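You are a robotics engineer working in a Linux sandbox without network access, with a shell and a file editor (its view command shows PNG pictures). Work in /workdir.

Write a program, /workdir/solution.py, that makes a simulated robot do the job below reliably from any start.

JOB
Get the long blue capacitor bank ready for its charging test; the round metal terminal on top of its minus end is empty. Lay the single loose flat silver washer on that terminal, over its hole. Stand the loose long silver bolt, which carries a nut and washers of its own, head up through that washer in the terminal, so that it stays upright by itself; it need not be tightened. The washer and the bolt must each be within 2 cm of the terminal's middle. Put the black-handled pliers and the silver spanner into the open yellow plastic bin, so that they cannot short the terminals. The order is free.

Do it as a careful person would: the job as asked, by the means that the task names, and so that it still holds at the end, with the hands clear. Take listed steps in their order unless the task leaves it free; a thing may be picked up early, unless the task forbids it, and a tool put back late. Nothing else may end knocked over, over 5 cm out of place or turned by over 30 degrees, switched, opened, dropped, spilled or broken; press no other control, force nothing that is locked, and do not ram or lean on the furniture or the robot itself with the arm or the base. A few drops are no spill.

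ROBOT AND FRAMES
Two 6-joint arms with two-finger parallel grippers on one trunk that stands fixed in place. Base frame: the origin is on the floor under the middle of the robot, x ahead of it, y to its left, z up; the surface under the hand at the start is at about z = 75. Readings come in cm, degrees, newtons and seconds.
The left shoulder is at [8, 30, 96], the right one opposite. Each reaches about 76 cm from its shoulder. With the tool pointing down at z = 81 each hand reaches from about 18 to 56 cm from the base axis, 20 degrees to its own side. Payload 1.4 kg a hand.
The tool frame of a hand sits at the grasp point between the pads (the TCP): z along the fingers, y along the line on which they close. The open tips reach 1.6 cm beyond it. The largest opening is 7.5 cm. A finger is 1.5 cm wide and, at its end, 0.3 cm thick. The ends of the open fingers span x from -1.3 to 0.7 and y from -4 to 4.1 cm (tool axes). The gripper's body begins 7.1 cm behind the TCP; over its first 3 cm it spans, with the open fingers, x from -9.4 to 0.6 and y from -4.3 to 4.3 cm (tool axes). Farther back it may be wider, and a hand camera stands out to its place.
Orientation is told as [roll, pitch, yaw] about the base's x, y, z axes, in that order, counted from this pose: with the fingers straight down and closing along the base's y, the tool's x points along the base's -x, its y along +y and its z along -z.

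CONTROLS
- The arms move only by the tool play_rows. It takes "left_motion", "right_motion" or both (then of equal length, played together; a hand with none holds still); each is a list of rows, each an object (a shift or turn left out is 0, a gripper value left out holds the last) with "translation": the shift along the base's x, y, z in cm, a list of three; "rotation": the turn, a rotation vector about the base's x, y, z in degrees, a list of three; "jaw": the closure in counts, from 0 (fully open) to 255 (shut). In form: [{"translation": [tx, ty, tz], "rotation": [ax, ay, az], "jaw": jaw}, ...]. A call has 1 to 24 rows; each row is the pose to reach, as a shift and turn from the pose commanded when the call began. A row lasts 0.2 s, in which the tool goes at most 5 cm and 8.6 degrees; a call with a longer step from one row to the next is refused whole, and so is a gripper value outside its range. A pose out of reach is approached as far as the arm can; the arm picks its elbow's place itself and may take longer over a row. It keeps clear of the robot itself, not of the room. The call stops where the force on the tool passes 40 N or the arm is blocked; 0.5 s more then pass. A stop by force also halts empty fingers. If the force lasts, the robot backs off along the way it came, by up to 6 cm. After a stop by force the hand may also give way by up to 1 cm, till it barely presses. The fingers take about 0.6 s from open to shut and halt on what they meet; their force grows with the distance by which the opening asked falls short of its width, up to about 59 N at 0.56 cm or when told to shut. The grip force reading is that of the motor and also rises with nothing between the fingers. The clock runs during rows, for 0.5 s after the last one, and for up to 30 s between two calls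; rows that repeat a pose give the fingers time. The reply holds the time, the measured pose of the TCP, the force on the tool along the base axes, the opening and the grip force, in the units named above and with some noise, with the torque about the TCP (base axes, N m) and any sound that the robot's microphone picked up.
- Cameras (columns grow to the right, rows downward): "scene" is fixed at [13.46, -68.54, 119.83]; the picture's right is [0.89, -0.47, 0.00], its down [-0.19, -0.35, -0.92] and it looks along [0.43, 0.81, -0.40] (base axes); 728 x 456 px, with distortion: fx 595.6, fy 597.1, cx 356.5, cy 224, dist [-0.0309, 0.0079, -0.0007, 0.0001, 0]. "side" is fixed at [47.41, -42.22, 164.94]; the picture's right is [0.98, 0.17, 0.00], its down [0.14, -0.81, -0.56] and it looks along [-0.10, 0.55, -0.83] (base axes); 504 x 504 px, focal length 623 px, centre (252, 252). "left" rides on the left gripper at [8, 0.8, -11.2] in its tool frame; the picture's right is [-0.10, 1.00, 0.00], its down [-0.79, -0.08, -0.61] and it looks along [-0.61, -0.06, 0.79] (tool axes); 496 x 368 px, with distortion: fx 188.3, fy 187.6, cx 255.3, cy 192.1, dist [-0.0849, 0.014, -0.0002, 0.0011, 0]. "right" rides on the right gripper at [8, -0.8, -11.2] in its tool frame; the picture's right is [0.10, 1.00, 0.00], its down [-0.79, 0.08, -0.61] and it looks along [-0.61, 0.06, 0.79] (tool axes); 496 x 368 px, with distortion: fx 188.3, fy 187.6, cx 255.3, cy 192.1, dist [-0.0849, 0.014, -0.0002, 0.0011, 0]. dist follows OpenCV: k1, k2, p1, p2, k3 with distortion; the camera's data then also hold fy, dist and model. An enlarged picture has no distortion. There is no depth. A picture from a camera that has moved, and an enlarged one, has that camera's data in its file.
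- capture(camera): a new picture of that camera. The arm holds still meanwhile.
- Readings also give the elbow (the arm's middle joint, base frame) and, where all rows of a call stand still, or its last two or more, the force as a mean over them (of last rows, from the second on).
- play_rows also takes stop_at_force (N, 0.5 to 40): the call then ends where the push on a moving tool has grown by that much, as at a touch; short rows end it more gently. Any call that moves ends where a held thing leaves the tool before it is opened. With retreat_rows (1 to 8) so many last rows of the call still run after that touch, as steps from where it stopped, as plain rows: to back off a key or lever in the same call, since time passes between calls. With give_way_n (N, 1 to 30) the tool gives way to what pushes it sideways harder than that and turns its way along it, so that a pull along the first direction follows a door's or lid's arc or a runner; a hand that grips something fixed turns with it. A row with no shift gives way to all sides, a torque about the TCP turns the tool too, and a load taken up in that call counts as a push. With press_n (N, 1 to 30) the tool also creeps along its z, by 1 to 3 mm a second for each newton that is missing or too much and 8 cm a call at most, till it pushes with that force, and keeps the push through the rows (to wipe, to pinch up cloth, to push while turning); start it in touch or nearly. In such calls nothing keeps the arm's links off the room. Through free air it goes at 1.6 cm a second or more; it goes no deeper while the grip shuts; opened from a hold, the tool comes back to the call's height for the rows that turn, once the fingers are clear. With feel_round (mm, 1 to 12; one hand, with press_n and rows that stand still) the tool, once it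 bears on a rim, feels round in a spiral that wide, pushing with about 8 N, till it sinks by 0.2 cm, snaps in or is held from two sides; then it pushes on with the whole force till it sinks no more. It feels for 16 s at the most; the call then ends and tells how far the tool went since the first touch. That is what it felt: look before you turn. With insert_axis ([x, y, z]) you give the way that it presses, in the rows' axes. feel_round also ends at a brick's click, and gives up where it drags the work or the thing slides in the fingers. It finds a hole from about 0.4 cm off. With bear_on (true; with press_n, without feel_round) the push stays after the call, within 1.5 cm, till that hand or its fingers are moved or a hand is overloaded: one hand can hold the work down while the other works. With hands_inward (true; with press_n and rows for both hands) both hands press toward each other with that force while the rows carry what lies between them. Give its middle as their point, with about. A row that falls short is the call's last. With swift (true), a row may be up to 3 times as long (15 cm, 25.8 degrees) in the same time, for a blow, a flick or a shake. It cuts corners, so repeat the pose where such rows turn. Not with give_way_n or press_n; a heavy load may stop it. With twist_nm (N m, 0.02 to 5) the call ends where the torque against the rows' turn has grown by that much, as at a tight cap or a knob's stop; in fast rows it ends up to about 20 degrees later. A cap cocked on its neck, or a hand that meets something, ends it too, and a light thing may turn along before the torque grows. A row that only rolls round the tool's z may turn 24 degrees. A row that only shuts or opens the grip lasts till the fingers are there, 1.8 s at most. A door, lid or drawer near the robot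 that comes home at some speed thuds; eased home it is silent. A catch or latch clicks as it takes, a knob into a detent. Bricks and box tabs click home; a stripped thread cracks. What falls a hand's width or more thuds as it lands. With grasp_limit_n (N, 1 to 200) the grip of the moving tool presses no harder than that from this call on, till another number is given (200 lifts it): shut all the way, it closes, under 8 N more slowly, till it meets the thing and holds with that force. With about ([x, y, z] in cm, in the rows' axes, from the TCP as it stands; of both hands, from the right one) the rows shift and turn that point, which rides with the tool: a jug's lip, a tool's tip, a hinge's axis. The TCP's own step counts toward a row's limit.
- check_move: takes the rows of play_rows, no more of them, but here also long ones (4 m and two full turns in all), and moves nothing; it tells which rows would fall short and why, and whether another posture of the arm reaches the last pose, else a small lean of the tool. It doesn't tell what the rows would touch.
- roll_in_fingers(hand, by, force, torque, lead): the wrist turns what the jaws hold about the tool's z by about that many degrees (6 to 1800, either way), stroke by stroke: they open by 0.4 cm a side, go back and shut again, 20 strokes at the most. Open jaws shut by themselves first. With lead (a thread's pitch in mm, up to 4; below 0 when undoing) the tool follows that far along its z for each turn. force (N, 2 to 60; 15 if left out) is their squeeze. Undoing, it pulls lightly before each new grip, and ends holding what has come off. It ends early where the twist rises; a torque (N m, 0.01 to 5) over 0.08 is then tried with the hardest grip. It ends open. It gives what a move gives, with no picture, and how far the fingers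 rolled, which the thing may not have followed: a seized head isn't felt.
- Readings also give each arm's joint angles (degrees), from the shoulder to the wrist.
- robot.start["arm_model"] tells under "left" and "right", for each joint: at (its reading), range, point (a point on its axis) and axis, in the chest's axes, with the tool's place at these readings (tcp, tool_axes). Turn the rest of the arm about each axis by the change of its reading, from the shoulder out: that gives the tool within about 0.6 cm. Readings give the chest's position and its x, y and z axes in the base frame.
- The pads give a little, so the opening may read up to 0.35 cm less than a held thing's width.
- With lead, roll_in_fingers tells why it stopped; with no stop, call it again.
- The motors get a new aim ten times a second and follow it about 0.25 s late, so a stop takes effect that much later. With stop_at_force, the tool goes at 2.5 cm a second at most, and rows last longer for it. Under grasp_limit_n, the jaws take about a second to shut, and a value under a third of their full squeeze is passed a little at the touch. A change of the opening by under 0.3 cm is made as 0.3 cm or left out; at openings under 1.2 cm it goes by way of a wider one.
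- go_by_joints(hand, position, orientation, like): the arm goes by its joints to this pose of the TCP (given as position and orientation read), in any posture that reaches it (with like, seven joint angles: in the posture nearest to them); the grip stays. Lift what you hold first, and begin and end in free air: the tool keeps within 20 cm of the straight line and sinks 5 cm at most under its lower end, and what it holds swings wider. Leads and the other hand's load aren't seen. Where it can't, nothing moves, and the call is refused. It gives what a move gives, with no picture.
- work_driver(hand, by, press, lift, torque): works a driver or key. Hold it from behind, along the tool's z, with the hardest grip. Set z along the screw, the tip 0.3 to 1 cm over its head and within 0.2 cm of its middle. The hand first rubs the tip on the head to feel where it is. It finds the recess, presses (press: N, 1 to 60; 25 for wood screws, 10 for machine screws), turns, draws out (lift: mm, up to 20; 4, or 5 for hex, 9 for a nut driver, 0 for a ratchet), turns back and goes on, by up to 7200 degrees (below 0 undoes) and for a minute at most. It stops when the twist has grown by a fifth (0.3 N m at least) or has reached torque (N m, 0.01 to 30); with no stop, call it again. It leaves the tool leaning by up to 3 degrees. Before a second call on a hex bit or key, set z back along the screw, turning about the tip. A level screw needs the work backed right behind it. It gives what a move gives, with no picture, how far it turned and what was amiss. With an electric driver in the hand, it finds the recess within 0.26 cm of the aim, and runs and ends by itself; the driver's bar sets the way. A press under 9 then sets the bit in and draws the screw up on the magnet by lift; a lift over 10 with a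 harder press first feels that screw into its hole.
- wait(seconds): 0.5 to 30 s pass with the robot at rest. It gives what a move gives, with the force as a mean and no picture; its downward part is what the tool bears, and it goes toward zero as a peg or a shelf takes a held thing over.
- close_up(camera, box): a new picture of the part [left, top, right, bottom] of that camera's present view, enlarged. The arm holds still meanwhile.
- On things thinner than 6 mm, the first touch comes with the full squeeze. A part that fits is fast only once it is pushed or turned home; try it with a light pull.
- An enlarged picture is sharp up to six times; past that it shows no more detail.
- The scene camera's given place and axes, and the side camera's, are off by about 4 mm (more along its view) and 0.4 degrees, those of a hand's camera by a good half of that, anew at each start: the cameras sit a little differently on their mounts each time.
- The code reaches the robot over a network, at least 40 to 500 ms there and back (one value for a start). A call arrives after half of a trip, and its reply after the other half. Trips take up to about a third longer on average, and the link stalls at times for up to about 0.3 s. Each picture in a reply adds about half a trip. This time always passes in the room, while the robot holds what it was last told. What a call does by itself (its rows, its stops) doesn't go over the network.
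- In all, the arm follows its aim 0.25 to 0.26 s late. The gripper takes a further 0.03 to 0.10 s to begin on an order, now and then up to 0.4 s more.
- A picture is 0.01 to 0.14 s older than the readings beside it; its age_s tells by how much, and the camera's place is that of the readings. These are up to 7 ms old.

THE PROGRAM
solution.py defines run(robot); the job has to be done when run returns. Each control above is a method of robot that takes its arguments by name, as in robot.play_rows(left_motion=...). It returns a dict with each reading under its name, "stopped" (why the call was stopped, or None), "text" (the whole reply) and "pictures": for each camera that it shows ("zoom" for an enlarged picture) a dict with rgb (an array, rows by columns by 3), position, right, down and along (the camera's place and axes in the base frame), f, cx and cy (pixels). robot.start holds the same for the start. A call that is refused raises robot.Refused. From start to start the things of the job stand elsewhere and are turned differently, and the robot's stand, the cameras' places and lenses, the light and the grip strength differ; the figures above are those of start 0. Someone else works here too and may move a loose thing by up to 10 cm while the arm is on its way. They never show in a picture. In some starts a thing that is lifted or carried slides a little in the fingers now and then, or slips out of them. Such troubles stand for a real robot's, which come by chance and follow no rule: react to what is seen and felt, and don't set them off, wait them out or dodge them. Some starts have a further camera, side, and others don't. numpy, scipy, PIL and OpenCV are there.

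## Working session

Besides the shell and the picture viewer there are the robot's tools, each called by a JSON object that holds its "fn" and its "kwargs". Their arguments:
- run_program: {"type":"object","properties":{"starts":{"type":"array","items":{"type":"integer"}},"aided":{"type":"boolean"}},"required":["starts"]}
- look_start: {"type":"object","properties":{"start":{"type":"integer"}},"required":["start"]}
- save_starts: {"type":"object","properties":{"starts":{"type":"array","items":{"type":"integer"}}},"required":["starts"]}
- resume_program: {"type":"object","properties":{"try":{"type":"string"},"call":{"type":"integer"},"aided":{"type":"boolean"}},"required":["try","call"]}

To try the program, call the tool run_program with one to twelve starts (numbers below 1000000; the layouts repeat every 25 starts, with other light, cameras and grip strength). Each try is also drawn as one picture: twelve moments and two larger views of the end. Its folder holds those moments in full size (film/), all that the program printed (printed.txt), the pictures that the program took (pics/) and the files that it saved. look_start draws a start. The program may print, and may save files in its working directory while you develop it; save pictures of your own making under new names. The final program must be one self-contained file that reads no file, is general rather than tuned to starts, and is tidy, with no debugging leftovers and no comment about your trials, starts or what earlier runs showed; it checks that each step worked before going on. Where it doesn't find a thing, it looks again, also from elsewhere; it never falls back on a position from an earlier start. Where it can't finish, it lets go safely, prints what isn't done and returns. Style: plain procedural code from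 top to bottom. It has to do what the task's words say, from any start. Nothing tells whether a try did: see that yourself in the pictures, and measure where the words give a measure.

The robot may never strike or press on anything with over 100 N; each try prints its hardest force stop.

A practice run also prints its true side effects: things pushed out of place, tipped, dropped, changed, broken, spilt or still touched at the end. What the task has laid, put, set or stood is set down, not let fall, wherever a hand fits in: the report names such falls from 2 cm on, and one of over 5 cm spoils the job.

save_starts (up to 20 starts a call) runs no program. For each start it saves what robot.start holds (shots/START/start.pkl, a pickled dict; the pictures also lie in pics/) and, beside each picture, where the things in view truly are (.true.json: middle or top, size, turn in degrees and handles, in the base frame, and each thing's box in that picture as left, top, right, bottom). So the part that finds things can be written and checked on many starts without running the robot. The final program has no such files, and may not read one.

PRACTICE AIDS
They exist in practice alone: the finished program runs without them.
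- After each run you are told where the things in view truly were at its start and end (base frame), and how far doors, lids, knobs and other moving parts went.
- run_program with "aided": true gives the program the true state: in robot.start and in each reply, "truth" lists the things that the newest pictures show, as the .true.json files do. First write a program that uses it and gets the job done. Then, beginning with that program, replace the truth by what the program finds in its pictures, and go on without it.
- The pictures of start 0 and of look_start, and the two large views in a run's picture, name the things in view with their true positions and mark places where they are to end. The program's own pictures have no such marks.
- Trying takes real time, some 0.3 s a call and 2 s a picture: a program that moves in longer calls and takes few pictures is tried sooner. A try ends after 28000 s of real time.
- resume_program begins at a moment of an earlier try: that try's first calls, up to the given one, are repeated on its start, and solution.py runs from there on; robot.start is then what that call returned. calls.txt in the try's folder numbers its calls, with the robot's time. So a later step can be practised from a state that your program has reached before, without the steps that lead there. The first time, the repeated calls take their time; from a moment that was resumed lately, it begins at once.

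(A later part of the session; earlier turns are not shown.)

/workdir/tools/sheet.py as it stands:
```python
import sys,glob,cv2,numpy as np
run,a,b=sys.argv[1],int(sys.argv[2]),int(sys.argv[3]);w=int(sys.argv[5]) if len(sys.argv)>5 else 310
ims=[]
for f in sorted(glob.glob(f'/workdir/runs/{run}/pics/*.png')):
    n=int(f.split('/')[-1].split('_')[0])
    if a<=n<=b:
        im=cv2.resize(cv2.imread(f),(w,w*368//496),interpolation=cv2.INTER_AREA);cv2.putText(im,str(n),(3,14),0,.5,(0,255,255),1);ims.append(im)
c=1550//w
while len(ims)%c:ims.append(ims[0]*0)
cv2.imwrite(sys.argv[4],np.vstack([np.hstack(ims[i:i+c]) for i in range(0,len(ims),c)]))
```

{"fn": "run_program", "kwargs": {"starts": [103,106,107], "aided": true}}

```text
start 103: the program ran to its end; ended at 1404 s after 937 calls; force stops 0; side effects: washer was dropped, not set down; picture: runs/049_start103/film.png
truly, at the start (base frame, cm): washer middle [58.0, 10.0, 75.1], turned -90.0 degrees; supercapacitor bank middle [48.5, 34.9, 82.1], turned -82.0 degrees; minus terminal bolt middle [39.0, 25.0, 78.4], turned -90.0 degrees; pliers middle [43.8, 10.1, 75.6], turned 81.0 degrees; parts bin middle [58.0, -12.0, 81.2], turned -90.0 degrees; spanner middle [38.2, -10.0, 75.4], turned 83.0 degrees; minus terminal nut middle [39.0, 25.0, 76.5], turned to 90.0 degrees (shut 0.0, open 12470.0); minus terminal washer middle [39.0, 25.0, 75.8], slid to -0.02 (shut 0.0, open 4.3); marker pen middle [52.0, -34.0, 75.9], turned 7.0 degrees; pen middle [50.0, -41.0, 75.5], turned -6.0 degrees; plus terminal washer middle [46.3, 50.6, 89.4], slid to -0.0 (shut 0.0, open 2.7); plus spring washer middle [46.3, 50.6, 89.6], slid to 0.03 (shut 0.0, open 2.8); plus terminal nut middle [46.3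, 50.6, 90.0], turned to 90.0 degrees (shut 0.0, open 7862.0); plus terminal bolt middle [46.3, 50.6, 91.1], turned -82.0 degrees; adapter minus wire middle [58.0, 36.6, 75.2]; pliers handle middle [41.7, 10.3, 75.6], turned to 5.0 degrees (shut 0.0, open 34.0)
truly, at the end (base frame, cm): washer middle [61.7, 16.7, 75.1], turned -75.0 degrees; supercapacitor bank middle [47.9, 34.9, 82.1], turned -85.0 degrees; minus terminal bolt middle [39.0, 25.0, 78.4], turned -90.0 degrees; pliers middle [57.4, -12.1, 76.5], turned 3.0 degrees; parts bin middle [58.0, -12.0, 81.2], turned -90.0 degrees; spanner middle [57.7, -14.3, 75.8], turned -6.0 degrees; minus terminal nut middle [39.0, 25.0, 76.5], turned to 90.0 degrees (shut 0.0, open 12470.0); plus terminal bolt middle [46.6, 50.7, 91.1], turned -85.0 degrees; minus terminal washer middle [39.0, 25.0, 75.8], slid to -0.02 (shut 0.0, open 4.3); plus terminal nut middle [46.6, 50.7, 90.0], turned to 90.0 degrees (shut 0.0, open 7862.0); plus terminal washer middle [46.6, 50.7, 89.4], slid to -0.0 (shut 0.0, open 2.7); pen middle [50.0, -41.0, 75.5], turned -6.0 degrees; marker pen middle [52.0, -34.0, 75.9], turned 7.0 degrees; adapter minus wire middle [58.0, 36.6, 75.2]; adapter plus wire middle [56.4, 44.0, 75.4]; notebook middle [52.0, -53.0, 75.6], turned -96.0 degrees
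truly, parts that move: minus terminal nut turns from 0 (shut) to 12470 (open) degrees: 90 at the start, 90 to 90 on the way, 90 at the end; minus terminal washer slides from 0 (shut) to 43 (open) mm: -0.2 at the start, -0.2 to -0.2 on the way, -0.2 at the end; plus terminal washer slides from 0 (shut) to 27 (open) mm: -0 at the start, -0 to -0 on the way, -0 at the end; plus spring washer slides from 0 (shut) to 28 (open) mm: 0.3 at the start, 0.3 to 0.3 on the way, 0.3 at the end; plus terminal nut turns from 0 (shut) to 7862 (open) degrees: 90 at the start, 90 to 90 on the way, 90 at the end; pliers handle turns from 0 (shut) to 34 (open) degrees: 5 at the start, -0 to 5 on the way, 0 at the end; black alligator clip lever turns from 0 (shut) to 38 (open) degrees: -0 at the start, -0 to -0 on the way, -0 at the end; minus spring washer slides from 0 (shut) to 44 (open) mm: 0.3 at the start, 0.3 to 0.3 on the way, 0.3 at the end
Setback with the washer: stopped in row 14 (left hand): the held thing left the tool; the commanded pose is now the measured one.
Setback with the washer: the washer cannot be seen in the expected place.
Setback with the washer: the washer cannot be seen in the expected place.
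Setback with the washer: the washer cannot be seen in the expected place.
Setback with the washer: a pose is out of the left arm's reach.
Setback with the washer: there is no room to take the washer.
Setback with the washer: a pose is out of the left arm's reach.
Setback with the washer: there is no room to take the washer.
Not done: the washer onto the terminal, the bolt into the terminal.

start 106: the program ran to its end; ended at 1182 s after 609 calls; force stops 0; side effects: none; picture: runs/049_start106/film.png
truly, at the start (base frame, cm): washer middle [48.0, 0.0, 75.1], turned -90.0 degrees; supercapacitor bank middle [38.5, 24.9, 82.1], turned -82.0 degrees; minus terminal bolt middle [29.0, 15.0, 78.4], turned -90.0 degrees; pliers middle [33.8, 0.1, 75.6], turned 81.0 degrees; parts bin middle [51.8, -19.4, 81.2], turned 81.0 degrees; spanner middle [30.0, -29.9, 75.4], turned -75.0 degrees; plus terminal washer middle [36.3, 40.6, 89.4], slid to -0.0 (shut 0.0, open 2.7); plus terminal nut middle [36.3, 40.6, 90.0], turned to 90.0 degrees (shut 0.0, open 7862.0); plus terminal bolt middle [36.3, 40.6, 91.1], turned -82.0 degrees; glass fuse middle [52.0, -33.5, 75.3], turned -65.0 degrees; marker pen middle [42.0, -44.0, 75.9], turned 7.0 degrees; minus terminal nut middle [29.0, 15.0, 76.5], turned to 90.0 degrees (shut 0.0, open 12470.0); minus terminal washer middle [29.0, 15.0, 75.8], slid to -0.02 (shut 0.0, open 4.3); adapter plus wire middle [46.4, 34.0, 75.4]; ceramic fuse middle [56.0, -34.7, 75.3], turned -105.0 degrees; adapter minus wire middle [48.0, 26.6, 75.2]
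truly, at the end (base frame, cm): washer middle [40.8, 8.3, 89.4], turned -103.0 degrees; supercapacitor bank middle [38.4, 24.9, 82.1], turned -82.0 degrees; minus terminal bolt middle [40.8, 8.3, 92.5], turned 97.0 degrees; pliers middle [51.7, -21.2, 76.3], turned -6.0 degrees; parts bin middle [51.8, -19.4, 81.2], turned 81.0 degrees; spanner middle [52.5, -17.3, 75.8], turned -18.0 degrees; plus terminal bolt middle [36.3, 40.6, 91.1], turned -82.0 degrees; plus terminal nut middle [36.3, 40.6, 90.0], turned to 90.0 degrees (shut 0.0, open 7862.0); plus terminal washer middle [36.3, 40.6, 89.4], slid to -0.0 (shut 0.0, open 2.7); minus terminal nut middle [40.8, 8.3, 90.6], turned to 90.0 degrees (shut 0.0, open 12470.0); minus spring washer middle [40.8, 8.3, 90.1], slid to 0.03 (shut 0.0, open 4.4); minus terminal washer middle [40.8, 8.3, 89.9], slid to -0.02 (shut 0.0, open 4.3); marker pen middle [42.0, -44.0, 75.9], turned 7.0 degrees; adapter plus wire middle [46.4, 34.0, 75.4]; adapter plus wire middle [45.5, 42.3, 75.5]; red tape flag middle [46.9, 39.6, 75.2], turned -90.0 degrees
truly, parts that move: plus terminal washer slides from 0 (shut) to 27 (open) mm: -0 at the start, -0 to -0 on the way, -0 at the end; plus terminal nut turns from 0 (shut) to 7862 (open) degrees: 90 at the start, 90 to 90 on the way, 90 at the end; minus terminal nut turns from 0 (shut) to 12470 (open) degrees: 90 at the start, 90 to 90 on the way, 90 at the end; minus terminal washer slides from 0 (shut) to 43 (open) mm: -0.2 at the start, -0.2 to -0.2 on the way, -0.2 at the end; black alligator clip lever turns from 0 (shut) to 38 (open) degrees: -0 at the start, -0 to -0 on the way, -0 at the end; pliers handle turns from 0 (shut) to 34 (open) degrees: 5 at the start, -0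 to 5 on the way, 0 at the end; plus spring washer slides from 0 (shut) to 28 (open) mm: 0.3 at the start, 0.3 to 0.3 on the way, 0.3 at the end; multimeter range dial turns from 0 (shut) to 180 (open) degrees: 54 at the start, 54 to 54 on the way, 54 at the end
Setback with the bolt: the washer has moved off the hole.
The job is done.

start 107: the program ran to its end; ended at 1304 s after 882 calls; force stops 0; side effects: washer on the floor; washer was dropped, not set down; picture: runs/049_start107/film.png
truly, at the start (base frame, cm): washer middle [53.0, 0.0, 75.1], turned -90.0 degrees; supercapacitor bank middle [43.5, 24.9, 82.1], turned -82.0 degrees; minus terminal bolt middle [34.0, 15.0, 78.4], turned -90.0 degrees; pliers middle [38.8, 0.1, 75.6], turned 81.0 degrees; parts bin middle [56.2, -19.5, 81.2], turned -90.0 degrees; spanner middle [37.9, -20.6, 75.4], turned -88.0 degrees; plus terminal washer middle [41.3, 40.6, 89.4], slid to -0.0 (shut 0.0, open 2.7); plus terminal nut middle [41.3, 40.6, 90.0], turned to 90.0 degrees (shut 0.0, open 7862.0); plus terminal bolt middle [41.3, 40.6, 91.1], turned -82.0 degrees; minus terminal nut middle [34.0, 15.0, 76.5], turned to 90.0 degrees (shut 0.0, open 12470.0); marker pen middle [47.0, -44.0, 75.9], turned 7.0 degrees; minus terminal washer middle [34.0, 15.0, 75.8], slid to -0.02 (shut 0.0, open 4.3); glass fuse middle [57.0, -33.5, 75.3], turned -65.0 degrees; pen middle [45.0, -51.0, 75.5], turned -6.0 degrees; adapter plus wire middle [51.4, 34.0, 75.4]; ceramic fuse middle [61.0, -34.7, 75.3], turned -105.0 degrees
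truly, at the end (base frame, cm): washer middle [117.9, -6.2, 0.1], turned 120.0 degrees; supercapacitor bank middle [43.4, 24.9, 82.1], turned -82.0 degrees; minus terminal bolt middle [34.0, 15.0, 78.4], turned -90.0 degrees; pliers middle [55.7, -19.8, 76.3], turned 0.0 degrees; parts bin middle [56.2, -19.5, 81.2], turned -90.0 degrees; spanner middle [55.9, -21.6, 75.8], turned -174.0 degrees; plus terminal bolt middle [41.3, 40.6, 91.1], turned -82.0 degrees; plus terminal nut middle [41.3, 40.6, 90.0], turned to 90.0 degrees (shut 0.0, open 7862.0); plus terminal washer middle [41.3, 40.6, 89.4], slid to -0.0 (shut 0.0, open 2.7); minus terminal nut middle [34.0, 15.0, 76.5], turned to 90.0 degrees (shut 0.0, open 12470.0); minus terminal washer middle [34.0, 15.0, 75.8], slid to -0.02 (shut 0.0, open 4.3); adapter plus wire middle [51.4, 34.0, 75.4]; fan rotor middle [34.6, 62.8, 85.8], turned to -0.0 degrees (shut 0.0, open 360.0); marker pen middle [47.0, -44.0, 75.9], turned 7.0 degrees; adapter plus wire middle [50.5, 42.3, 75.5]; red tape flag middle [51.9, 39.6, 75.2], turned -90.0 degrees
truly, parts that move: plus terminal washer slides from 0 (shut) to 27 (open) mm: -0 at the start, -0 to -0 on the way, -0 at the end; plus terminal nut turns from 0 (shut) to 7862 (open) degrees: 90 at the start, 90 to 90 on the way, 90 at the end; minus terminal nut turns from 0 (shut) to 12470 (open) degrees: 90 at the start, 90 to 90 on the way, 90 at the end; minus terminal washer slides from 0 (shut) to 43 (open) mm: -0.2 at the start, -0.2 to -0.2 on the way, -0.2 at the end; black alligator clip lever turns from 0 (shut) to 38 (open) degrees: -0 at the start, -0 to -0 on the way, -0 at the end; fan rotor turns from 0 (shut) to 360 (open) degrees: -0 at the start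, -0 to -0 on the way, -0 at the end; pliers handle turns from 0 (shut) to 34 (open) degrees: 5 at the start, -0 to 5 on the way, -0 at the end; plus spring washer slides from 0 (shut) to 28 (open) mm: 0.3 at the start, 0.3 to 0.3 on the way, 0.3 at the end
Setback with the washer: stopped in row 14 (left hand): the held thing left the tool; the commanded pose is now the measured one.
Setback with the washer: the left camera does not find the washer.
Setback with the washer: the washer missed the fingers or slipped out.
Setback with the washer: the washer shifted in the fingers.
Setback with the washer: stopped in row 4 (right hand): the arm was blocked (hand on something outside); the commanded pose is now the measured one.
Setback with the washer: the washer missed the fingers or slipped out.
Setback with the washer: the washer missed the fingers or slipped out.
Setback with the washer: the washer missed the fingers or slipped out.
Not done: the washer onto the terminal, the bolt into the terminal.
```

```bash
cd /workdir && for s in 103 107; do echo "=== $s"; sed -n '/checkpoint pliers/,$p' runs/049_start$s/log.txt | cut -c1-210 | head -42; done
```

```text
=== 103
checkpoint pliers call 179
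  182 washer MISS 0.04 [24.49 20.08 75.28  0.    0.    0.    0.  ] d [-0.17 -0.75  0.03  0.  ] w 7.5 tip [22.42 22.67 99.41] [58.0, 10.0, 75.1] -90.0 0
  185 washer MISS 0.02 [ 65.79 -24.8   75.27   0.     0.     0.     0.  ] d [-0.54  0.03  0.02  0.  ] w 7.5 tip [47.72 -7.89 99.75] [58.0, 10.0, 75.1] -90.0 0
  194 washer MISS 0.10 [61.86 19.47 74.87  0.    0.    0.    0.  ] d [-1.31 -0.36 -0.38  0.  ] w 7.5 tip [52.22 25.16 99.66] [58.0, 10.0, 75.1] -90.0 0
  197 washer ok   0.47 [57.9  10.03 75.16  0.    0.    0.    0.  ] d [ 0.4   0.19 -0.09  0.  ] w 7.5 tip [47.98 13.78 98.82] [58.0, 10.0, 75.1] -90.0 0
  plan [  0.   -3.7  25.    0.    0.    0.    0.    0.  -11.7   0.    0. ] 1.5
  202 washer ok   0.47 [58.45  9.84 74.92  0.    0.    0.    0.  ] d [ 0.56 -0.18 -0.24  0.  ] w 3.3 tip [57.68 10.03 80.96] [58.0, 10.0, 75.1] -90.0 0
     settle 3 [0.08 0.03 0.11]
  207 washer ok   0.54 [58.58  9.89 74.83  0.    0.    0.    0.  ] d [ 0.12  0.05 -0.09  0.  ] w 3.3 tip [58.24  9.82 76.83] [58.0, 10.0, 75.1] -90.0 0
     settle 7 [0.14 0.11 0.13]
  217 washer ok   0.57 [58.44  9.9  74.85  0.    0.    0.    0.  ] d [-0.14  0.01  0.01  0.  ] w 3.3 tip [58.29  9.87 74.86] [58.0, 10.0, 75.1] -90.0 0
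     settle 3 [ 0.04 -0.01 -0.12]
  228 washer held 0.59 0.59 [58.67  9.75 74.76  0.01  0.01 -0.    0.  ] w 2.26 in [0.   0.03 1.65] [58.5, 9.7, 75.1] 0
GRIP [-0.48  0.03  0.05]
  plan [  0.   -7.3  26.7   0.    0.    0.    0.    0.  -10.4   0.    0. ] 1.5
  233 washer ok   0.44 [58.94  9.73 74.89  0.01  0.01 -0.    0.  ] d [ 0.26 -0.01  0.13  0.  ] w 3.27 tip [58.33  9.69 80.51] [58.5, 9.7, 75.1] -79.0 0
     settle 3 [ 0.08  0.18 -0.  ]
  239 washer ok   0.60 [58.89  9.7  74.88  0.01  0.01 -0.    0.  ] d [-0.05 -0.03 -0.01  0.  ] w 3.27 tip [58.71  9.67 76.8 ] [58.5, 9.7, 75.1] -79.0 0
     settle 7 [ 0.04  0.08 -0.16]
  248 washer ok   0.60 [58.83  9.69 74.86  0.01  0.01 -0.    0.  ] d [-0.06 -0.01 -0.02  0.  ] w 3.27 tip [58.73  9.63 75.23] [58.5, 9.7, 75.1] -79.0 0
     settle 7 [-0.02  0.06 -0.16]
  263 washer held 0.59 0.59 [58.61  9.65 74.77  0.01 -0.01 -0.    0.  ] w 2.26 in [0.26 0.01 1.54] [58.5, 9.7, 75.1] 0
GRIP [-0.22  0.01 -0.06]
  268 washer held 0.48 0.48 [58.61  9.75 77.01  0.02  0.02  0.14  0.  ] w 2.26 in [ 0.23 -0.    1.48] [58.2, 9.8, 77.2] 0
  plan [  0.    0.    0.  -10.1   0.    0. ] 1.2
   call 269 play_rows stopped: stopped in row 14 (left hand): the held thing left the tool; the commanded pose is now the measured one
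Setback with the washer: stopped in row 14 (left hand): the held thing left the tool; the commanded pose is now the measured one.
  271 washer held [58.61  9.75 77.01  0.02  0.02  0.14  0.  ] w 0.0 in [ 0.23 -0.    1.48] [61.7, 16.7, 75.1] 0
     settle 3 [-0.05 -0.01 -0.  ]
  275 washer held [58.61  9.75 77.01  0.02  0.02  0.14  0.  ] w 0.0 in [ 0.23 -0.    1.48] [61.7, 16.7, 75.1] 0
     settle 3 [-0.03  0.02 -0.04]
  279 washer held [58.61  9.75 77.01  0.02  0.02  0.14  0.  ] w 0.0 in [ 0.23 -0.    1.48] [61.7, 16.7, 75.1] 0
     settle 3 [-0.05  0.08 -0.35]
  295 washer MISS 0.07 [58.87  9.75 75.09  0.01  0.01 -0.    0.  ] d [0.05 0.06 0.23 0.  ] w 7.5 tip [48.12 13.86 99.59] [61.7, 16.7, 75.1] -75.0 0
  298 washer MISS 0.36 [51.44 18.37 88.43 -0.11 -0.14  0.    0.  ] d [ 0.53 -0.01 -1.15  0.  ] w 7.5 tip [47.23 19.12 98.95] [61.7, 16.7, 75.1] -75.0 0
  307 washer ok   0.49 [61.58 16.89 75.26  0.    0.    0.    0.  ] d [0.08 0.23 0.01 0.  ] w 7.5 tip [49.5  15.06 99.49] [61.7, 16.7, 75.1] -75.0 0
  plan [  0.   16.5  28.9   0.    0.    0.    0.    0.  -32.9   0.    0. ] 2.6
  311 washer ok   0.35 [62.56 16.76 74.85  0.    0.    0.    0.  ] d [ 0.98 -0.13 -0.41  0.  ] w 3.31 tip [61.29 16.69 81.37] [61.7, 16.7, 75.1] -75.0 0
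     settle 3 [-0.55  0.29 -0.76]
  318 washer MISS 0.04 [62.39 16.72 74.58  0.    0.    0.    0.  ] d [-0.17 -0.04 -0.27  0.  ] w 3.31 tip [62.78 16.51 77.61] [61.7, 16.7, 75.1] -75.0 0
Setback with the washer: the washer cannot be seen in the expected place.
   call 320 play_rows stopped: stopped in row 7 (left hand): the arm was blocked; the commanded pose is now the measured one
=== 107
checkpoint pliers call 188
  191 washer ok   0.48 [53.1  -0.11 74.75  0.    0.    0.    0.  ] d [ 0.43 -0.11 -0.5   0.  ] w 7.5 tip [44.58  5.08 99.42] [53.0, 0.0, 75.1] -90.0 0
  plan [  0.  -11.1  20.    0.    0.    0.    0.    0.  -17.8   0.    0. ] 1.4
  196 washer ok   0.43 [53.11  0.16 75.11  0.    0.    0.    0.  ] d [0.02 0.27 0.36 0.  ] w 3.29 tip [53.13 -0.09 80.57] [53.0, 0.0, 75.1] -90.0 0
     settle 3 [-0.03 -0.07  0.03]
  202 washer ok   0.57 [53.11  0.17 75.16  0.    0.    0.    0.  ] d [-0.01  0.01  0.05  0.  ] w 3.29 tip [52.98  0.2  77.07] [53.0, 0.0, 75.1] -90.0 0
     settle 7 [ 0.2  -0.08  0.22]
  212 washer ok   0.57 [53.02  0.08 75.16  0.    0.    0.    0.  ] d [-0.09 -0.09  0.01  0.  ] w 3.29 tip [52.81  0.24 75.2 ] [53.0, 0.0, 75.1] -90.0 0
     settle 2 [0.03 0.02 0.  ]
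  222 washer held 0.56 0.56 [52.92 -0.03 74.97  0.01 -0.   -0.    0.  ] w 2.29 in [ 0.24 -0.01  1.39] [53.0, -0.1, 75.1] 0
GRIP [-0.24 -0.01 -0.21]
  226 washer held 0.48 0.48 [52.92  0.21 77.93 -0.01  0.    0.2   0.  ] w 2.28 in [ 0.25 -0.01  1.38] [52.8, 0.0, 77.9] 1
  plan [  0.    0.    0.  -18.2   0.    0. ] 1.1
   call 227 play_rows stopped: stopped in row 14 (left hand): the held thing left the tool; the commanded pose is now the measured one
Setback with the washer: stopped in row 14 (left hand): the held thing left the tool; the commanded pose is now the measured one.
   call 229 wait stopped: None
  229 washer held [52.92  0.21 77.93 -0.01  0.    0.2   0.  ] w 0.0 in [ 0.25 -0.01  1.38] [121.4, -5.1, 1.7] 104
     settle 3 [-0.1   0.13 -0.28]
  234 washer held [52.92  0.21 77.93 -0.01  0.    0.2   0.  ] w 0.0 in [ 0.25 -0.01  1.38] [117.9, -6.2, 0.1] 0
     settle 3 [-0.05  0.03 -0.23]
  238 washer held [52.92  0.21 77.93 -0.01  0.    0.2   0.  ] w 0.0 in [ 0.25 -0.01  1.38] [117.9, -6.2, 0.1] 0
     settle 3 [-0.18  0.06 -0.35]
  254 washer MISS 0.11 [53.6   1.7  74.85  0.    0.    0.    0.  ] d [ 0.59  1.63 -0.31  0.  ] w 7.5 tip [44.85  5.11 99.74] [117.9, -6.2, 0.1] 120.0 0
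  257 washer MISS 0.15 [46.03  8.52 89.63 -0.57  0.32  0.    0.  ] d [0.18 0.14 0.03 0.  ] w 7.5 tip [43.43  9.39 98.86] [117.9, -6.2, 0.1] 120.0 0
  266 washer MISS 0.05 [54.69 10.52 75.08  0.    0.    0.    0.  ] d [-1.31 -0.15 -0.17  0.  ] w 7.5 tip [48.35 14.94 99.08] [117.9, -6.2, 0.1] 120.0 0
  269 washer MISS 0.15 [60.06 11.85 74.72  0.    0.    0.    0.  ] d [ 0.39  0.35 -0.53  0.  ] w 7.5 tip [49.94 14.63 99.48] [117.9, -6.2, 0.1] 120.0 0
  278 washer MISS 0.52 [47.21  7.78 87.04  0.08 -0.02  0.    0.  ] d [ 1.05 -0.55 -2.12  0.  ] w 7.5 tip [43.43  9.79 99.54] [117.9, -6.2, 0.1] 120.0 0
  281 washer MISS 0.14 [49.59 11.17 89.04 -0.48  0.18  0.    0.  ] d [ 0.42 -0.33 -0.12  0.  ] w 7.5 tip [45.78 12.81 99.6 ] [117.9, -6.2, 0.1] 120.0 0
  290 washer MISS 0.05 [54.88 11.21 75.03  0.    0.    0.    0.  ] d [-1.12  0.37 -0.22  0.  ] w 7.5 tip [48.46 14.99 99.22] [117.9, -6.2, 0.1] 120.0 0
  293 washer MISS 0.16 [60.22 11.76 74.49  0.    0.    0.    0.  ] d [ 0.55  0.26 -0.76  0.  ] w 7.5 tip [50.02 14.65 99.28] [117.9, -6.2, 0.1] 120.0 0
  302 washer MISS 0.17 [55.4  26.3  75.44  0.    0.    0.    0.  ] d [-0.26  0.63  0.19  0.  ] w 7.5 tip [48.72 26.   99.13] [117.9, -6.2, 0.1] 120.0 0
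  305 washer MISS 0.16 [59.93 11.71 74.77  0.    0.    0.    0.  ] d [ 0.1   0.05 -0.48  0.  ] w 7.5 tip [50.03 15.11 99.44] [117.9, -6.2, 0.1] 120.0 0
  314 washer MISS 0.08 [ 48.8  -18.89  76.07   0.     0.     0.     0.  ] d [ 0.3  -1.39  0.82  0.  ] w 7.5 tip [39.57 -7.31 98.76] [117.9, -6.2, 0.1] 120.0 0
  317 washer MISS 0.10 [46.03 -5.83 75.77  0.    0.    0.    0.  ] d [-0.13  0.33  0.52  0.  ] w 7.5 tip [39.66 -0.31 98.85] [117.9, -6.2, 0.1] 120.0 0
  326 washer MISS 0.13 [55.42  4.57 75.3   0.    0.    0.    0.  ] d [0.59 0.24 0.05 0.  ] w 7.5 tip [44.98  5.71 99.46] [117.9, -6.2, 0.1] 120.0 0
  329 washer MISS 0.12 [31.96 13.25 75.51  0.    0.    0.    0.  ] d [-0.37  0.25  0.26  0.  ] w 7.5 tip [24.31 16.92 99.22] [117.9, -6.2, 0.1] 120.0 0
  338 washer MISS 0.18 [33.32 15.14 75.46  0.    0.    0.    0.  ] d [-0.84  0.31  0.21  0.  ] w 7.5 tip [29.42 17.31 99.25] [117.9, -6.2, 0.1] 120.0 0
  341 washer MISS 0.18 [33.2  15.24 75.85  0.    0.    0.    0.  ] d [ 1.04 -1.1   0.6   0.  ] w 7.5 tip [28.67 18.51 99.34] [117.9, -6.2, 0.1] 120.0 0
  350 washer MISS 0.13 [ 45.73 -13.5   75.22   0.     0.     0.     0.  ] d [ 0.23  0.   -0.03  0.  ] w 7.5 tip [38.68 -0.62 98.77] [117.9, -6.2, 0.1] 120.0 0
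  353 washer MISS 0.10 [ 26.25 -10.1   75.58   0.     0.     0.     0.  ] d [0.58 0.23 0.33 0.  ] w 7.5 tip [23.24 -5.56 99.65] [117.9, -6.2, 0.1] 120.0 0
  362 washer MISS 0.22 [52.67 37.91 75.12  0.    0.    0.    0.  ] d [ 0.    0.25 -0.13  0.  ] w 7.5 tip [46.43 36.6  99.52] [117.9, -6.2, 0.1] 120.0 0
  366 washer MISS 0.20 [65.6  34.18 75.19  0.    0.    0.    0.  ] d [ 0.1  -0.32 -0.06  0.  ] w 7.5 tip [53.52 33.63 99.67] [117.9, -6.2, 0.1] 120.0 0
```

```bash
cd /workdir && sed -n '/checkpoint washer/,$p' runs/049_start106/log.txt | cut -c1-210 | head -32; grep -h -B3 -A1 'left the tool' runs/03[4-7]*/log.txt runs/04[3]*/log.txt | grep -E 'held|Setback|call' | cut -c1-170
```

```text
checkpoint washer call 233
  236 bolt ok   0.56 [28.69 14.83 75.1   0.02  0.    0.    0.  ] d [-0.15 -0.17  0.1   0.  ] w 7.49 tip [26.58 16.55 99.31] [29.0, 15.0, 78.4] -90.0 0
  plan [  0.  -76.8  11.4   0.    0.    0.    0.    0.   53.4   0.    0. ] 1.4
  240 bolt ok   0.60 [28.85 14.67 75.07  0.02  0.    0.    0.  ] d [ 0.16 -0.16 -0.03  0.  ] w 3.22 tip [28.74 15.18 85.52] [29.0, 15.0, 78.4] -90.0 0
     settle 3 [ 0.08 -0.05  0.07]
  245 bolt ok   0.64 [28.97 14.59 74.93  0.02 -0.    0.    0.  ] d [ 0.13 -0.08 -0.14  0.  ] w 3.22 tip [28.78 15.1  81.9 ] [29.0, 15.0, 78.4] -90.0 0
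     settle 4 [ 0.05 -0.02  0.02]
  251 bolt ok   0.61 [28.96 14.49 74.91  0.02 -0.01  0.    0.  ] d [-0.01 -0.11 -0.02  0.  ] w 3.22 tip [28.94 14.99 80.01] [29.0, 15.0, 78.4] -90.0 0
     settle 3 [ 0.02  0.01 -0.  ]
  260 bolt held 0.61 0.61 [28.99 14.51 74.87  0.   -0.02  0.    0.  ] w 1.6 in [1.1  0.06 6.72] [29.0, 15.0, 78.4] 1
  264 bolt held 0.60 0.61 [28.94 14.54 77.79  0.01 -0.01 -0.1   0.  ] w 1.6 in [1.12 0.04 6.67] [28.9, 15.0, 81.2] 1
  plan [ 0.  0.  0. 59.  0.  0.] 1.3
  268 bolt held 0.57 0.58 [42.06  7.93 92.2  -0.01  0.   58.47  0.  ] w 1.6 in [1.26 0.08 6.45] [41.8, 7.8, 95.6] 1
  270 seat 0.61 0.43 [40.93  8.56 89.61] [-0.   -0.04] [40.8, 8.4, 89.4]
  plan [ 0.   0.   0.  60.5  0.   0. ] 1.5
     settle 4 [0.01 0.06 0.11]
  278 bolt held 0.56 0.56 [41.41  8.22 89.22 -0.08  0.03 60.35  0.  ] w 1.6 in [0.69 0.04 6.65] [40.9, 8.3, 92.7] 6
  plan [ 0.   0.   0.  75.1  0.   0. ] 1.7
  282 bolt held 0.62 0.62 [42.56  8.25 92.07 -0.03  0.03 74.75  0.  ] w 1.6 in [0.72 0.01 6.68] [42.2, 8.2, 95.6] 4
  284 seat 0.58 0.17 [41.44  8.23 89.55] [0.13 0.05] [41.4, 8.1, 89.4]
  plan [ 0.   0.   0.  60.7  0.   0. ] 1.9
     settle 4 [ 0.01 -0.06  0.07]
  292 bolt held 0.55 0.55 [41.56  8.34 89.46 -0.01 -0.   60.69  0.  ] w 1.6 in [0.72 0.05 6.64] [41.4, 8.3, 92.9] 1
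HOLDS False [0.02 0.05 0.16] [0.02 0.05 0.16]
  plan [ 0.   0.   0.  41.4  0.   0. ] 2.0
  298 bolt held 0.63 0.62 [42.89  7.09 91.89 -0.04  0.03 40.86  0.  ] w 1.6 in [ 0.72 -0.03  6.61] [42.5, 7.1, 95.4] 4
  300 seat 0.67 0.92 [41.43  8.32 89.58] [-0.5   0.12] [41.4, 8.2, 89.4]
Setback with the bolt: the washer has moved off the hole.
  304 bolt held 0.61 0.61 [29.09 14.28 78.08  0.02 -0.01  0.35  0.  ] w 1.6 in [ 0.61 -0.05  6.77] [29.1, 14.7, 81.6] 0
     settle 3 [-0.01  0.04 -0.06]
  310 bolt held 0.62 0.62 [28.93 14.47 75.88  0.02 -0.01 -0.03  0.  ] w 1.6 in [ 0.64 -0.05  6.84] [28.9, 14.9, 79.4] 1
     settle 3 [ 0.13 -0.07  0.06]
   call 328 play_rows stopped: stopped in row 5 (left hand): the held thing left the tool; the commanded pose is now the measured one
Setback with the washer: the left arm stopped: stopped in row 5 (left hand): the held thing left the tool; the commanded pose is now the measured one.
   call 391 play_rows stopped: stopped in row 10 (left hand): the held thing left the tool; the commanded pose is now the measured one
Setback with the washer: the left arm stopped: stopped in row 10 (left hand): the held thing left the tool; the commanded pose is now the measured one.
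   call 259 play_rows stopped: stopped in row 7 (left hand): the held thing left the tool; the commanded pose is now the measured one
Setback with the bolt: the left arm stopped: stopped in row 7 (left hand): the held thing left the tool; the commanded pose is now the measured one.
   call 217 play_rows stopped: stopped in row 4 (left hand): the held thing left the tool; the commanded pose is now the measured one
Setback with the washer: the left arm stopped: stopped in row 4 (left hand): the held thing left the tool; the commanded pose is now the measured one.
  265 bolt held 0.60 0.59 [33.86 24.9  74.88 -0.02 -0.01 -0.    0.  ] w 1.58 in [0.94 0.09 6.69] [33.9, 25.0, 78.4] 2
   call 266 play_rows stopped: stopped in row 8 (left hand): the held thing left the tool; the commanded pose is now the measured one
Setback with the bolt: the left arm stopped: stopped in row 8 (left hand): the held thing left the tool; the commanded pose is now the measured one.
  108 spanner held 0.37 0.38 [ 30.57 -16.12  74.86  -0.01   0.06 101.49   0.  ] w 1.25 in [ 0.55 -0.04  1.76] [30.5, -16.3, 75.4] 1
   call 109 play_rows stopped: stopped in row 7 (right hand): the held thing left the tool; the commanded pose is now the measured one
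Setback with the spanner: the right arm stopped: stopped in row 7 (right hand): the held thing left the tool; the commanded pose is now the measured one.
  269 bolt held 0.62 0.63 [28.94 19.83 74.92  0.01 -0.02 -0.    0.  ] w 1.61 in [0.93 0.05 6.71] [29.0, 20.0, 78.4] 0
  273 bolt held 0.63 0.63 [28.89 19.85 77.96  0.02 -0.01 -0.04  0.  ] w 1.61 in [0.92 0.04 6.61] [29.0, 20.0, 81.3] 0
   call 274 play_rows stopped: stopped in row 4 (left hand): the held thing left the tool; the commanded pose is now the measured one
Setback with the bolt: the left arm stopped: stopped in row 4 (left hand): the held thing left the tool; the commanded pose is now the measured one.
   call 281 play_rows stopped: stopped in row 2 (left hand): the held thing left the tool; the commanded pose is now the measured one
Setback with the bolt: the left arm stopped: stopped in row 2 (left hand): the held thing left the tool; the commanded pose is now the measured one.
```

```bash
cd /workdir && python tools/sheet.py 049_start103 182 330 /tmp/a.png 258; sed -n '/call 320/,$p' runs/049_start103/log.txt | cut -c1-170 | grep -v settle | head -40; grep -h -A7 'Setback with the washer: the left arm stopped' runs/034_start{9,10}/log.txt | grep -E 'washer (ok|MISS|held)' | cut -c1-200
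```

```text
   call 320 play_rows stopped: stopped in row 7 (left hand): the arm was blocked; the commanded pose is now the measured one
matches [650, 635]
bank [ 49.15  35.09  75.     0.     0.   276.     0.  ] bin [ 58.   -12.09  74.74   0.     0.   179.81   0.  ]
  417 washer ok   0.51 [61.47 16.56 75.28  0.    0.    0.    0.  ] d [-1.08 -0.2   0.43  0.  ] w 7.5 tip [49.11 15.59 99.46] [61.7, 16.7, 75.1] -75.0 0
  plan [  0.   14.8  29.    0.    0.    0.    0.    0.  -27.2   0.    0. ] 2.6
  421 washer ok   0.36 [62.55 16.61 75.22  0.    0.    0.    0.  ] d [ 1.07  0.05 -0.07  0.  ] w 3.25 tip [61.65 16.27 81.36] [61.7, 16.7, 75.1] -75.0 0
  428 washer MISS 0.06 [62.62 16.32 75.13  0.    0.    0.    0.  ] d [ 0.08 -0.3  -0.08  0.  ] w 3.25 tip [61.69 16.71 75.46] [61.7, 16.7, 75.1] -75.0 0
Setback with the washer: the washer cannot be seen in the expected place.
matches [586, 590]
bank [ 49.15  35.09  75.     0.     0.   276.     0.  ] bin [ 58.02 -12.01  74.73   0.     0.   179.95   0.  ]
  523 washer ok   0.51 [61.6  16.67 75.17  0.    0.    0.    0.  ] d [-0.95  0.05 -0.04  0.  ] w 7.5 tip [49.81 15.52 99.76] [61.7, 16.7, 75.1] -75.0 0
  plan [  0.   16.   29.1   0.    0.    0.    0.    0.  -32.9   0.    0. ] 2.5
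  527 washer ok   0.39 [62.72 16.7  75.09  0.    0.    0.    0.  ] d [ 1.12  0.03 -0.08  0.  ] w 3.33 tip [62.23 16.31 81.87] [61.7, 16.7, 75.1] -75.0 0
  533 washer MISS 0.02 [62.38 16.77 74.75  0.    0.    0.    0.  ] d [-0.34  0.07 -0.34  0.  ] w 3.33 tip [62.32 16.7  77.46] [61.7, 16.7, 75.1] -75.0 0
Setback with the washer: the washer cannot be seen in the expected place.
matches [652, 593]
bank [ 49.15  35.09  75.     0.     0.   276.     0.  ] bin [ 57.91 -11.96  74.83   0.     0.   180.09   0.  ]
  630 washer ok   0.51 [61.68 16.57 75.03  0.    0.    0.    0.  ] d [-1.04 -0.14 -0.06  0.  ] w 7.5 tip [49.66 15.6  99.46] [61.7, 16.7, 75.1] -75.0 0
  plan [  0.   15.1  29.1   0.    0.    0.    0.    0.  -32.9   0.    0. ] 2.5
  635 washer ok   0.38 [63.24 16.43 75.24  0.    0.    0.    0.  ] d [ 1.56 -0.13  0.21  0.  ] w 3.31 tip [61.74 16.4  80.69] [61.7, 16.7, 75.1] -75.0 0
Setback with the washer: a pose is out of the left arm's reach.
matches [626, 596]
bank [ 49.15  35.09  75.     0.     0.   276.     0.  ] bin [ 57.97 -12.05  74.68   0.     0.   179.92   0.  ]
  730 washer ok   0.56 [61.47 16.54 74.97  0.    0.    0.    0.  ] d [-1.77  0.11 -0.27  0.  ] w 7.5 tip [48.82  4.52 99.67] [61.7, 16.7, 75.1] -75.0 0
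  plan [ 0.  39.9 11.2  0.   0.   0.   0.   0.  13.4  0.   0. ] 302.6
Setback with the washer: there is no room to take the washer.
matches [638, 526]
bank [ 49.15  35.09  75.     0.     0.   276.     0.  ] bin [ 57.99 -12.07  74.73   0.     0.   179.99   0.  ]
  827 washer ok   0.51 [61.49 16.62 75.26  0.    0.    0.    0.  ] d [0.02 0.08 0.29 0.  ] w 7.5 tip [49.19 15.43 99.65] [61.7, 16.7, 75.1] -75.0 0
  plan [  0.   15.1  28.9   0.    0.    0.    0.    0.  -32.9   0.    0. ] 2.6
  832 washer ok   0.37 [62.96 16.52 75.29  0.    0.    0.    0.  ] d [ 1.46 -0.1   0.03  0.  ] w 3.33 tip [61.32 16.38 80.26] [61.7, 16.7, 75.1] -75.0 0
Setback with the washer: a pose is out of the left arm's reach.
matches [664, 591]
bank [ 49.15  35.09  75.     0.     0.   276.     0.  ] bin [ 57.96 -12.01  74.86   0.     0.   180.11   0.  ]
  927 washer ok   0.56 [61.41 16.69 75.1   0.    0.    0.    0.  ] d [-1.55  0.16 -0.19  0.  ] w 7.5 tip [48.6   4.59 99.66] [61.7, 16.7, 75.1] -75.0 0
  plan [ 0.  33.7 11.6  0.   0.   0.   0.   0.  19.8  0.   0. ] 314.4
Setback with the washer: there is no room to take the washer.
checkpoint washer call 937
Not done: the washer onto the terminal, the bolt into the terminal.
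  230 washer ok   0.52 [47.64 10.55 75.21  0.    0.   -0.09  0.  ] d [-0.54  0.53 -0.04  0.  ] w 7.46 tip [41.8  12.96 99.41] [47.8, 10.6, 75.1] 72.0 180
  234 washer ok   0.41 [47.82 10.71 75.41  0.    0.   -0.09  0.  ] d [0.18 0.16 0.2  0.  ] w 3.33 tip [47.81 10.41 81.09] [47.8, 10.6, 75.1] 72.0 180
  239 washer ok   0.57 [47.89 10.67 75.33  0.    0.   -0.09  0.  ] d [ 0.07 -0.04 -0.08  0.  ] w 3.33 tip [47.71 10.64 77.54] [47.8, 10.6, 75.1] 72.0 180
  245 washer ok   0.55 [47.86 10.7  75.37  0.    0.   -0.09  0.  ] d [-0.02  0.03  0.04  0.  ] w 3.33 tip [47.71 10.7  75.59] [47.8, 10.6, 75.1] 72.0 180
  346 washer MISS 0.06 [54.    4.44 75.07  0.    0.    0.    0.  ] d [ 0.94 -0.8   0.1   0.  ] w 7.5 tip [45.76  9.34 99.12] [51.6, 2.7, 75.1] -83.0 0
  349 washer MISS 0.39 [47.01 13.15 87.44  0.    0.    0.    0.  ] d [ 1.14 -0.27 -2.11  0.  ] w 7.5 tip [43.51 14.24 98.53] [51.6, 2.7, 75.1] -83.0 0
  352 washer ok   0.57 [51.61  2.66 74.97  0.    0.    0.    0.  ] d [-1.05 -2.34 -0.28  0.  ] w 7.5 tip [45.41  9.04 99.09] [51.6, 2.7, 75.1] -83.0 0
  356 washer ok   0.48 [51.78  2.85 74.98  0.    0.    0.    0.  ] d [0.17 0.19 0.01 0.  ] w 3.24 tip [51.33  2.8  79.71] [51.6, 2.7, 75.1] -83.0 0
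  405 washer ok   0.58 [51.69  3.84 74.93  0.    0.    0.02  0.  ] d [-0.26  0.82 -0.32  0.  ] w 7.47 tip [45.01  6.98 99.34] [51.6, 3.9, 75.1] -101.0 0
  409 washer ok   0.44 [51.82  4.12 74.99  0.    0.    0.02  0.  ] d [0.13 0.28 0.07 0.  ] w 3.33 tip [51.57  3.86 80.01] [51.6, 3.9, 75.1] -101.0 0
  414 washer ok   0.59 [51.75  4.12 74.97  0.    0.    0.02  0.  ] d [-0.07 -0.   -0.02  0.  ] w 3.33 tip [51.92  4.02 77.26] [51.6, 3.9, 75.1] -101.0 0
  422 washer ok   0.58 [51.73  4.11 75.02  0.    0.    0.02  0.  ] d [-0.02 -0.01  0.05  0.  ] w 3.33 tip [51.63  4.17 75.07] [51.6, 3.9, 75.1] -101.0 0
```

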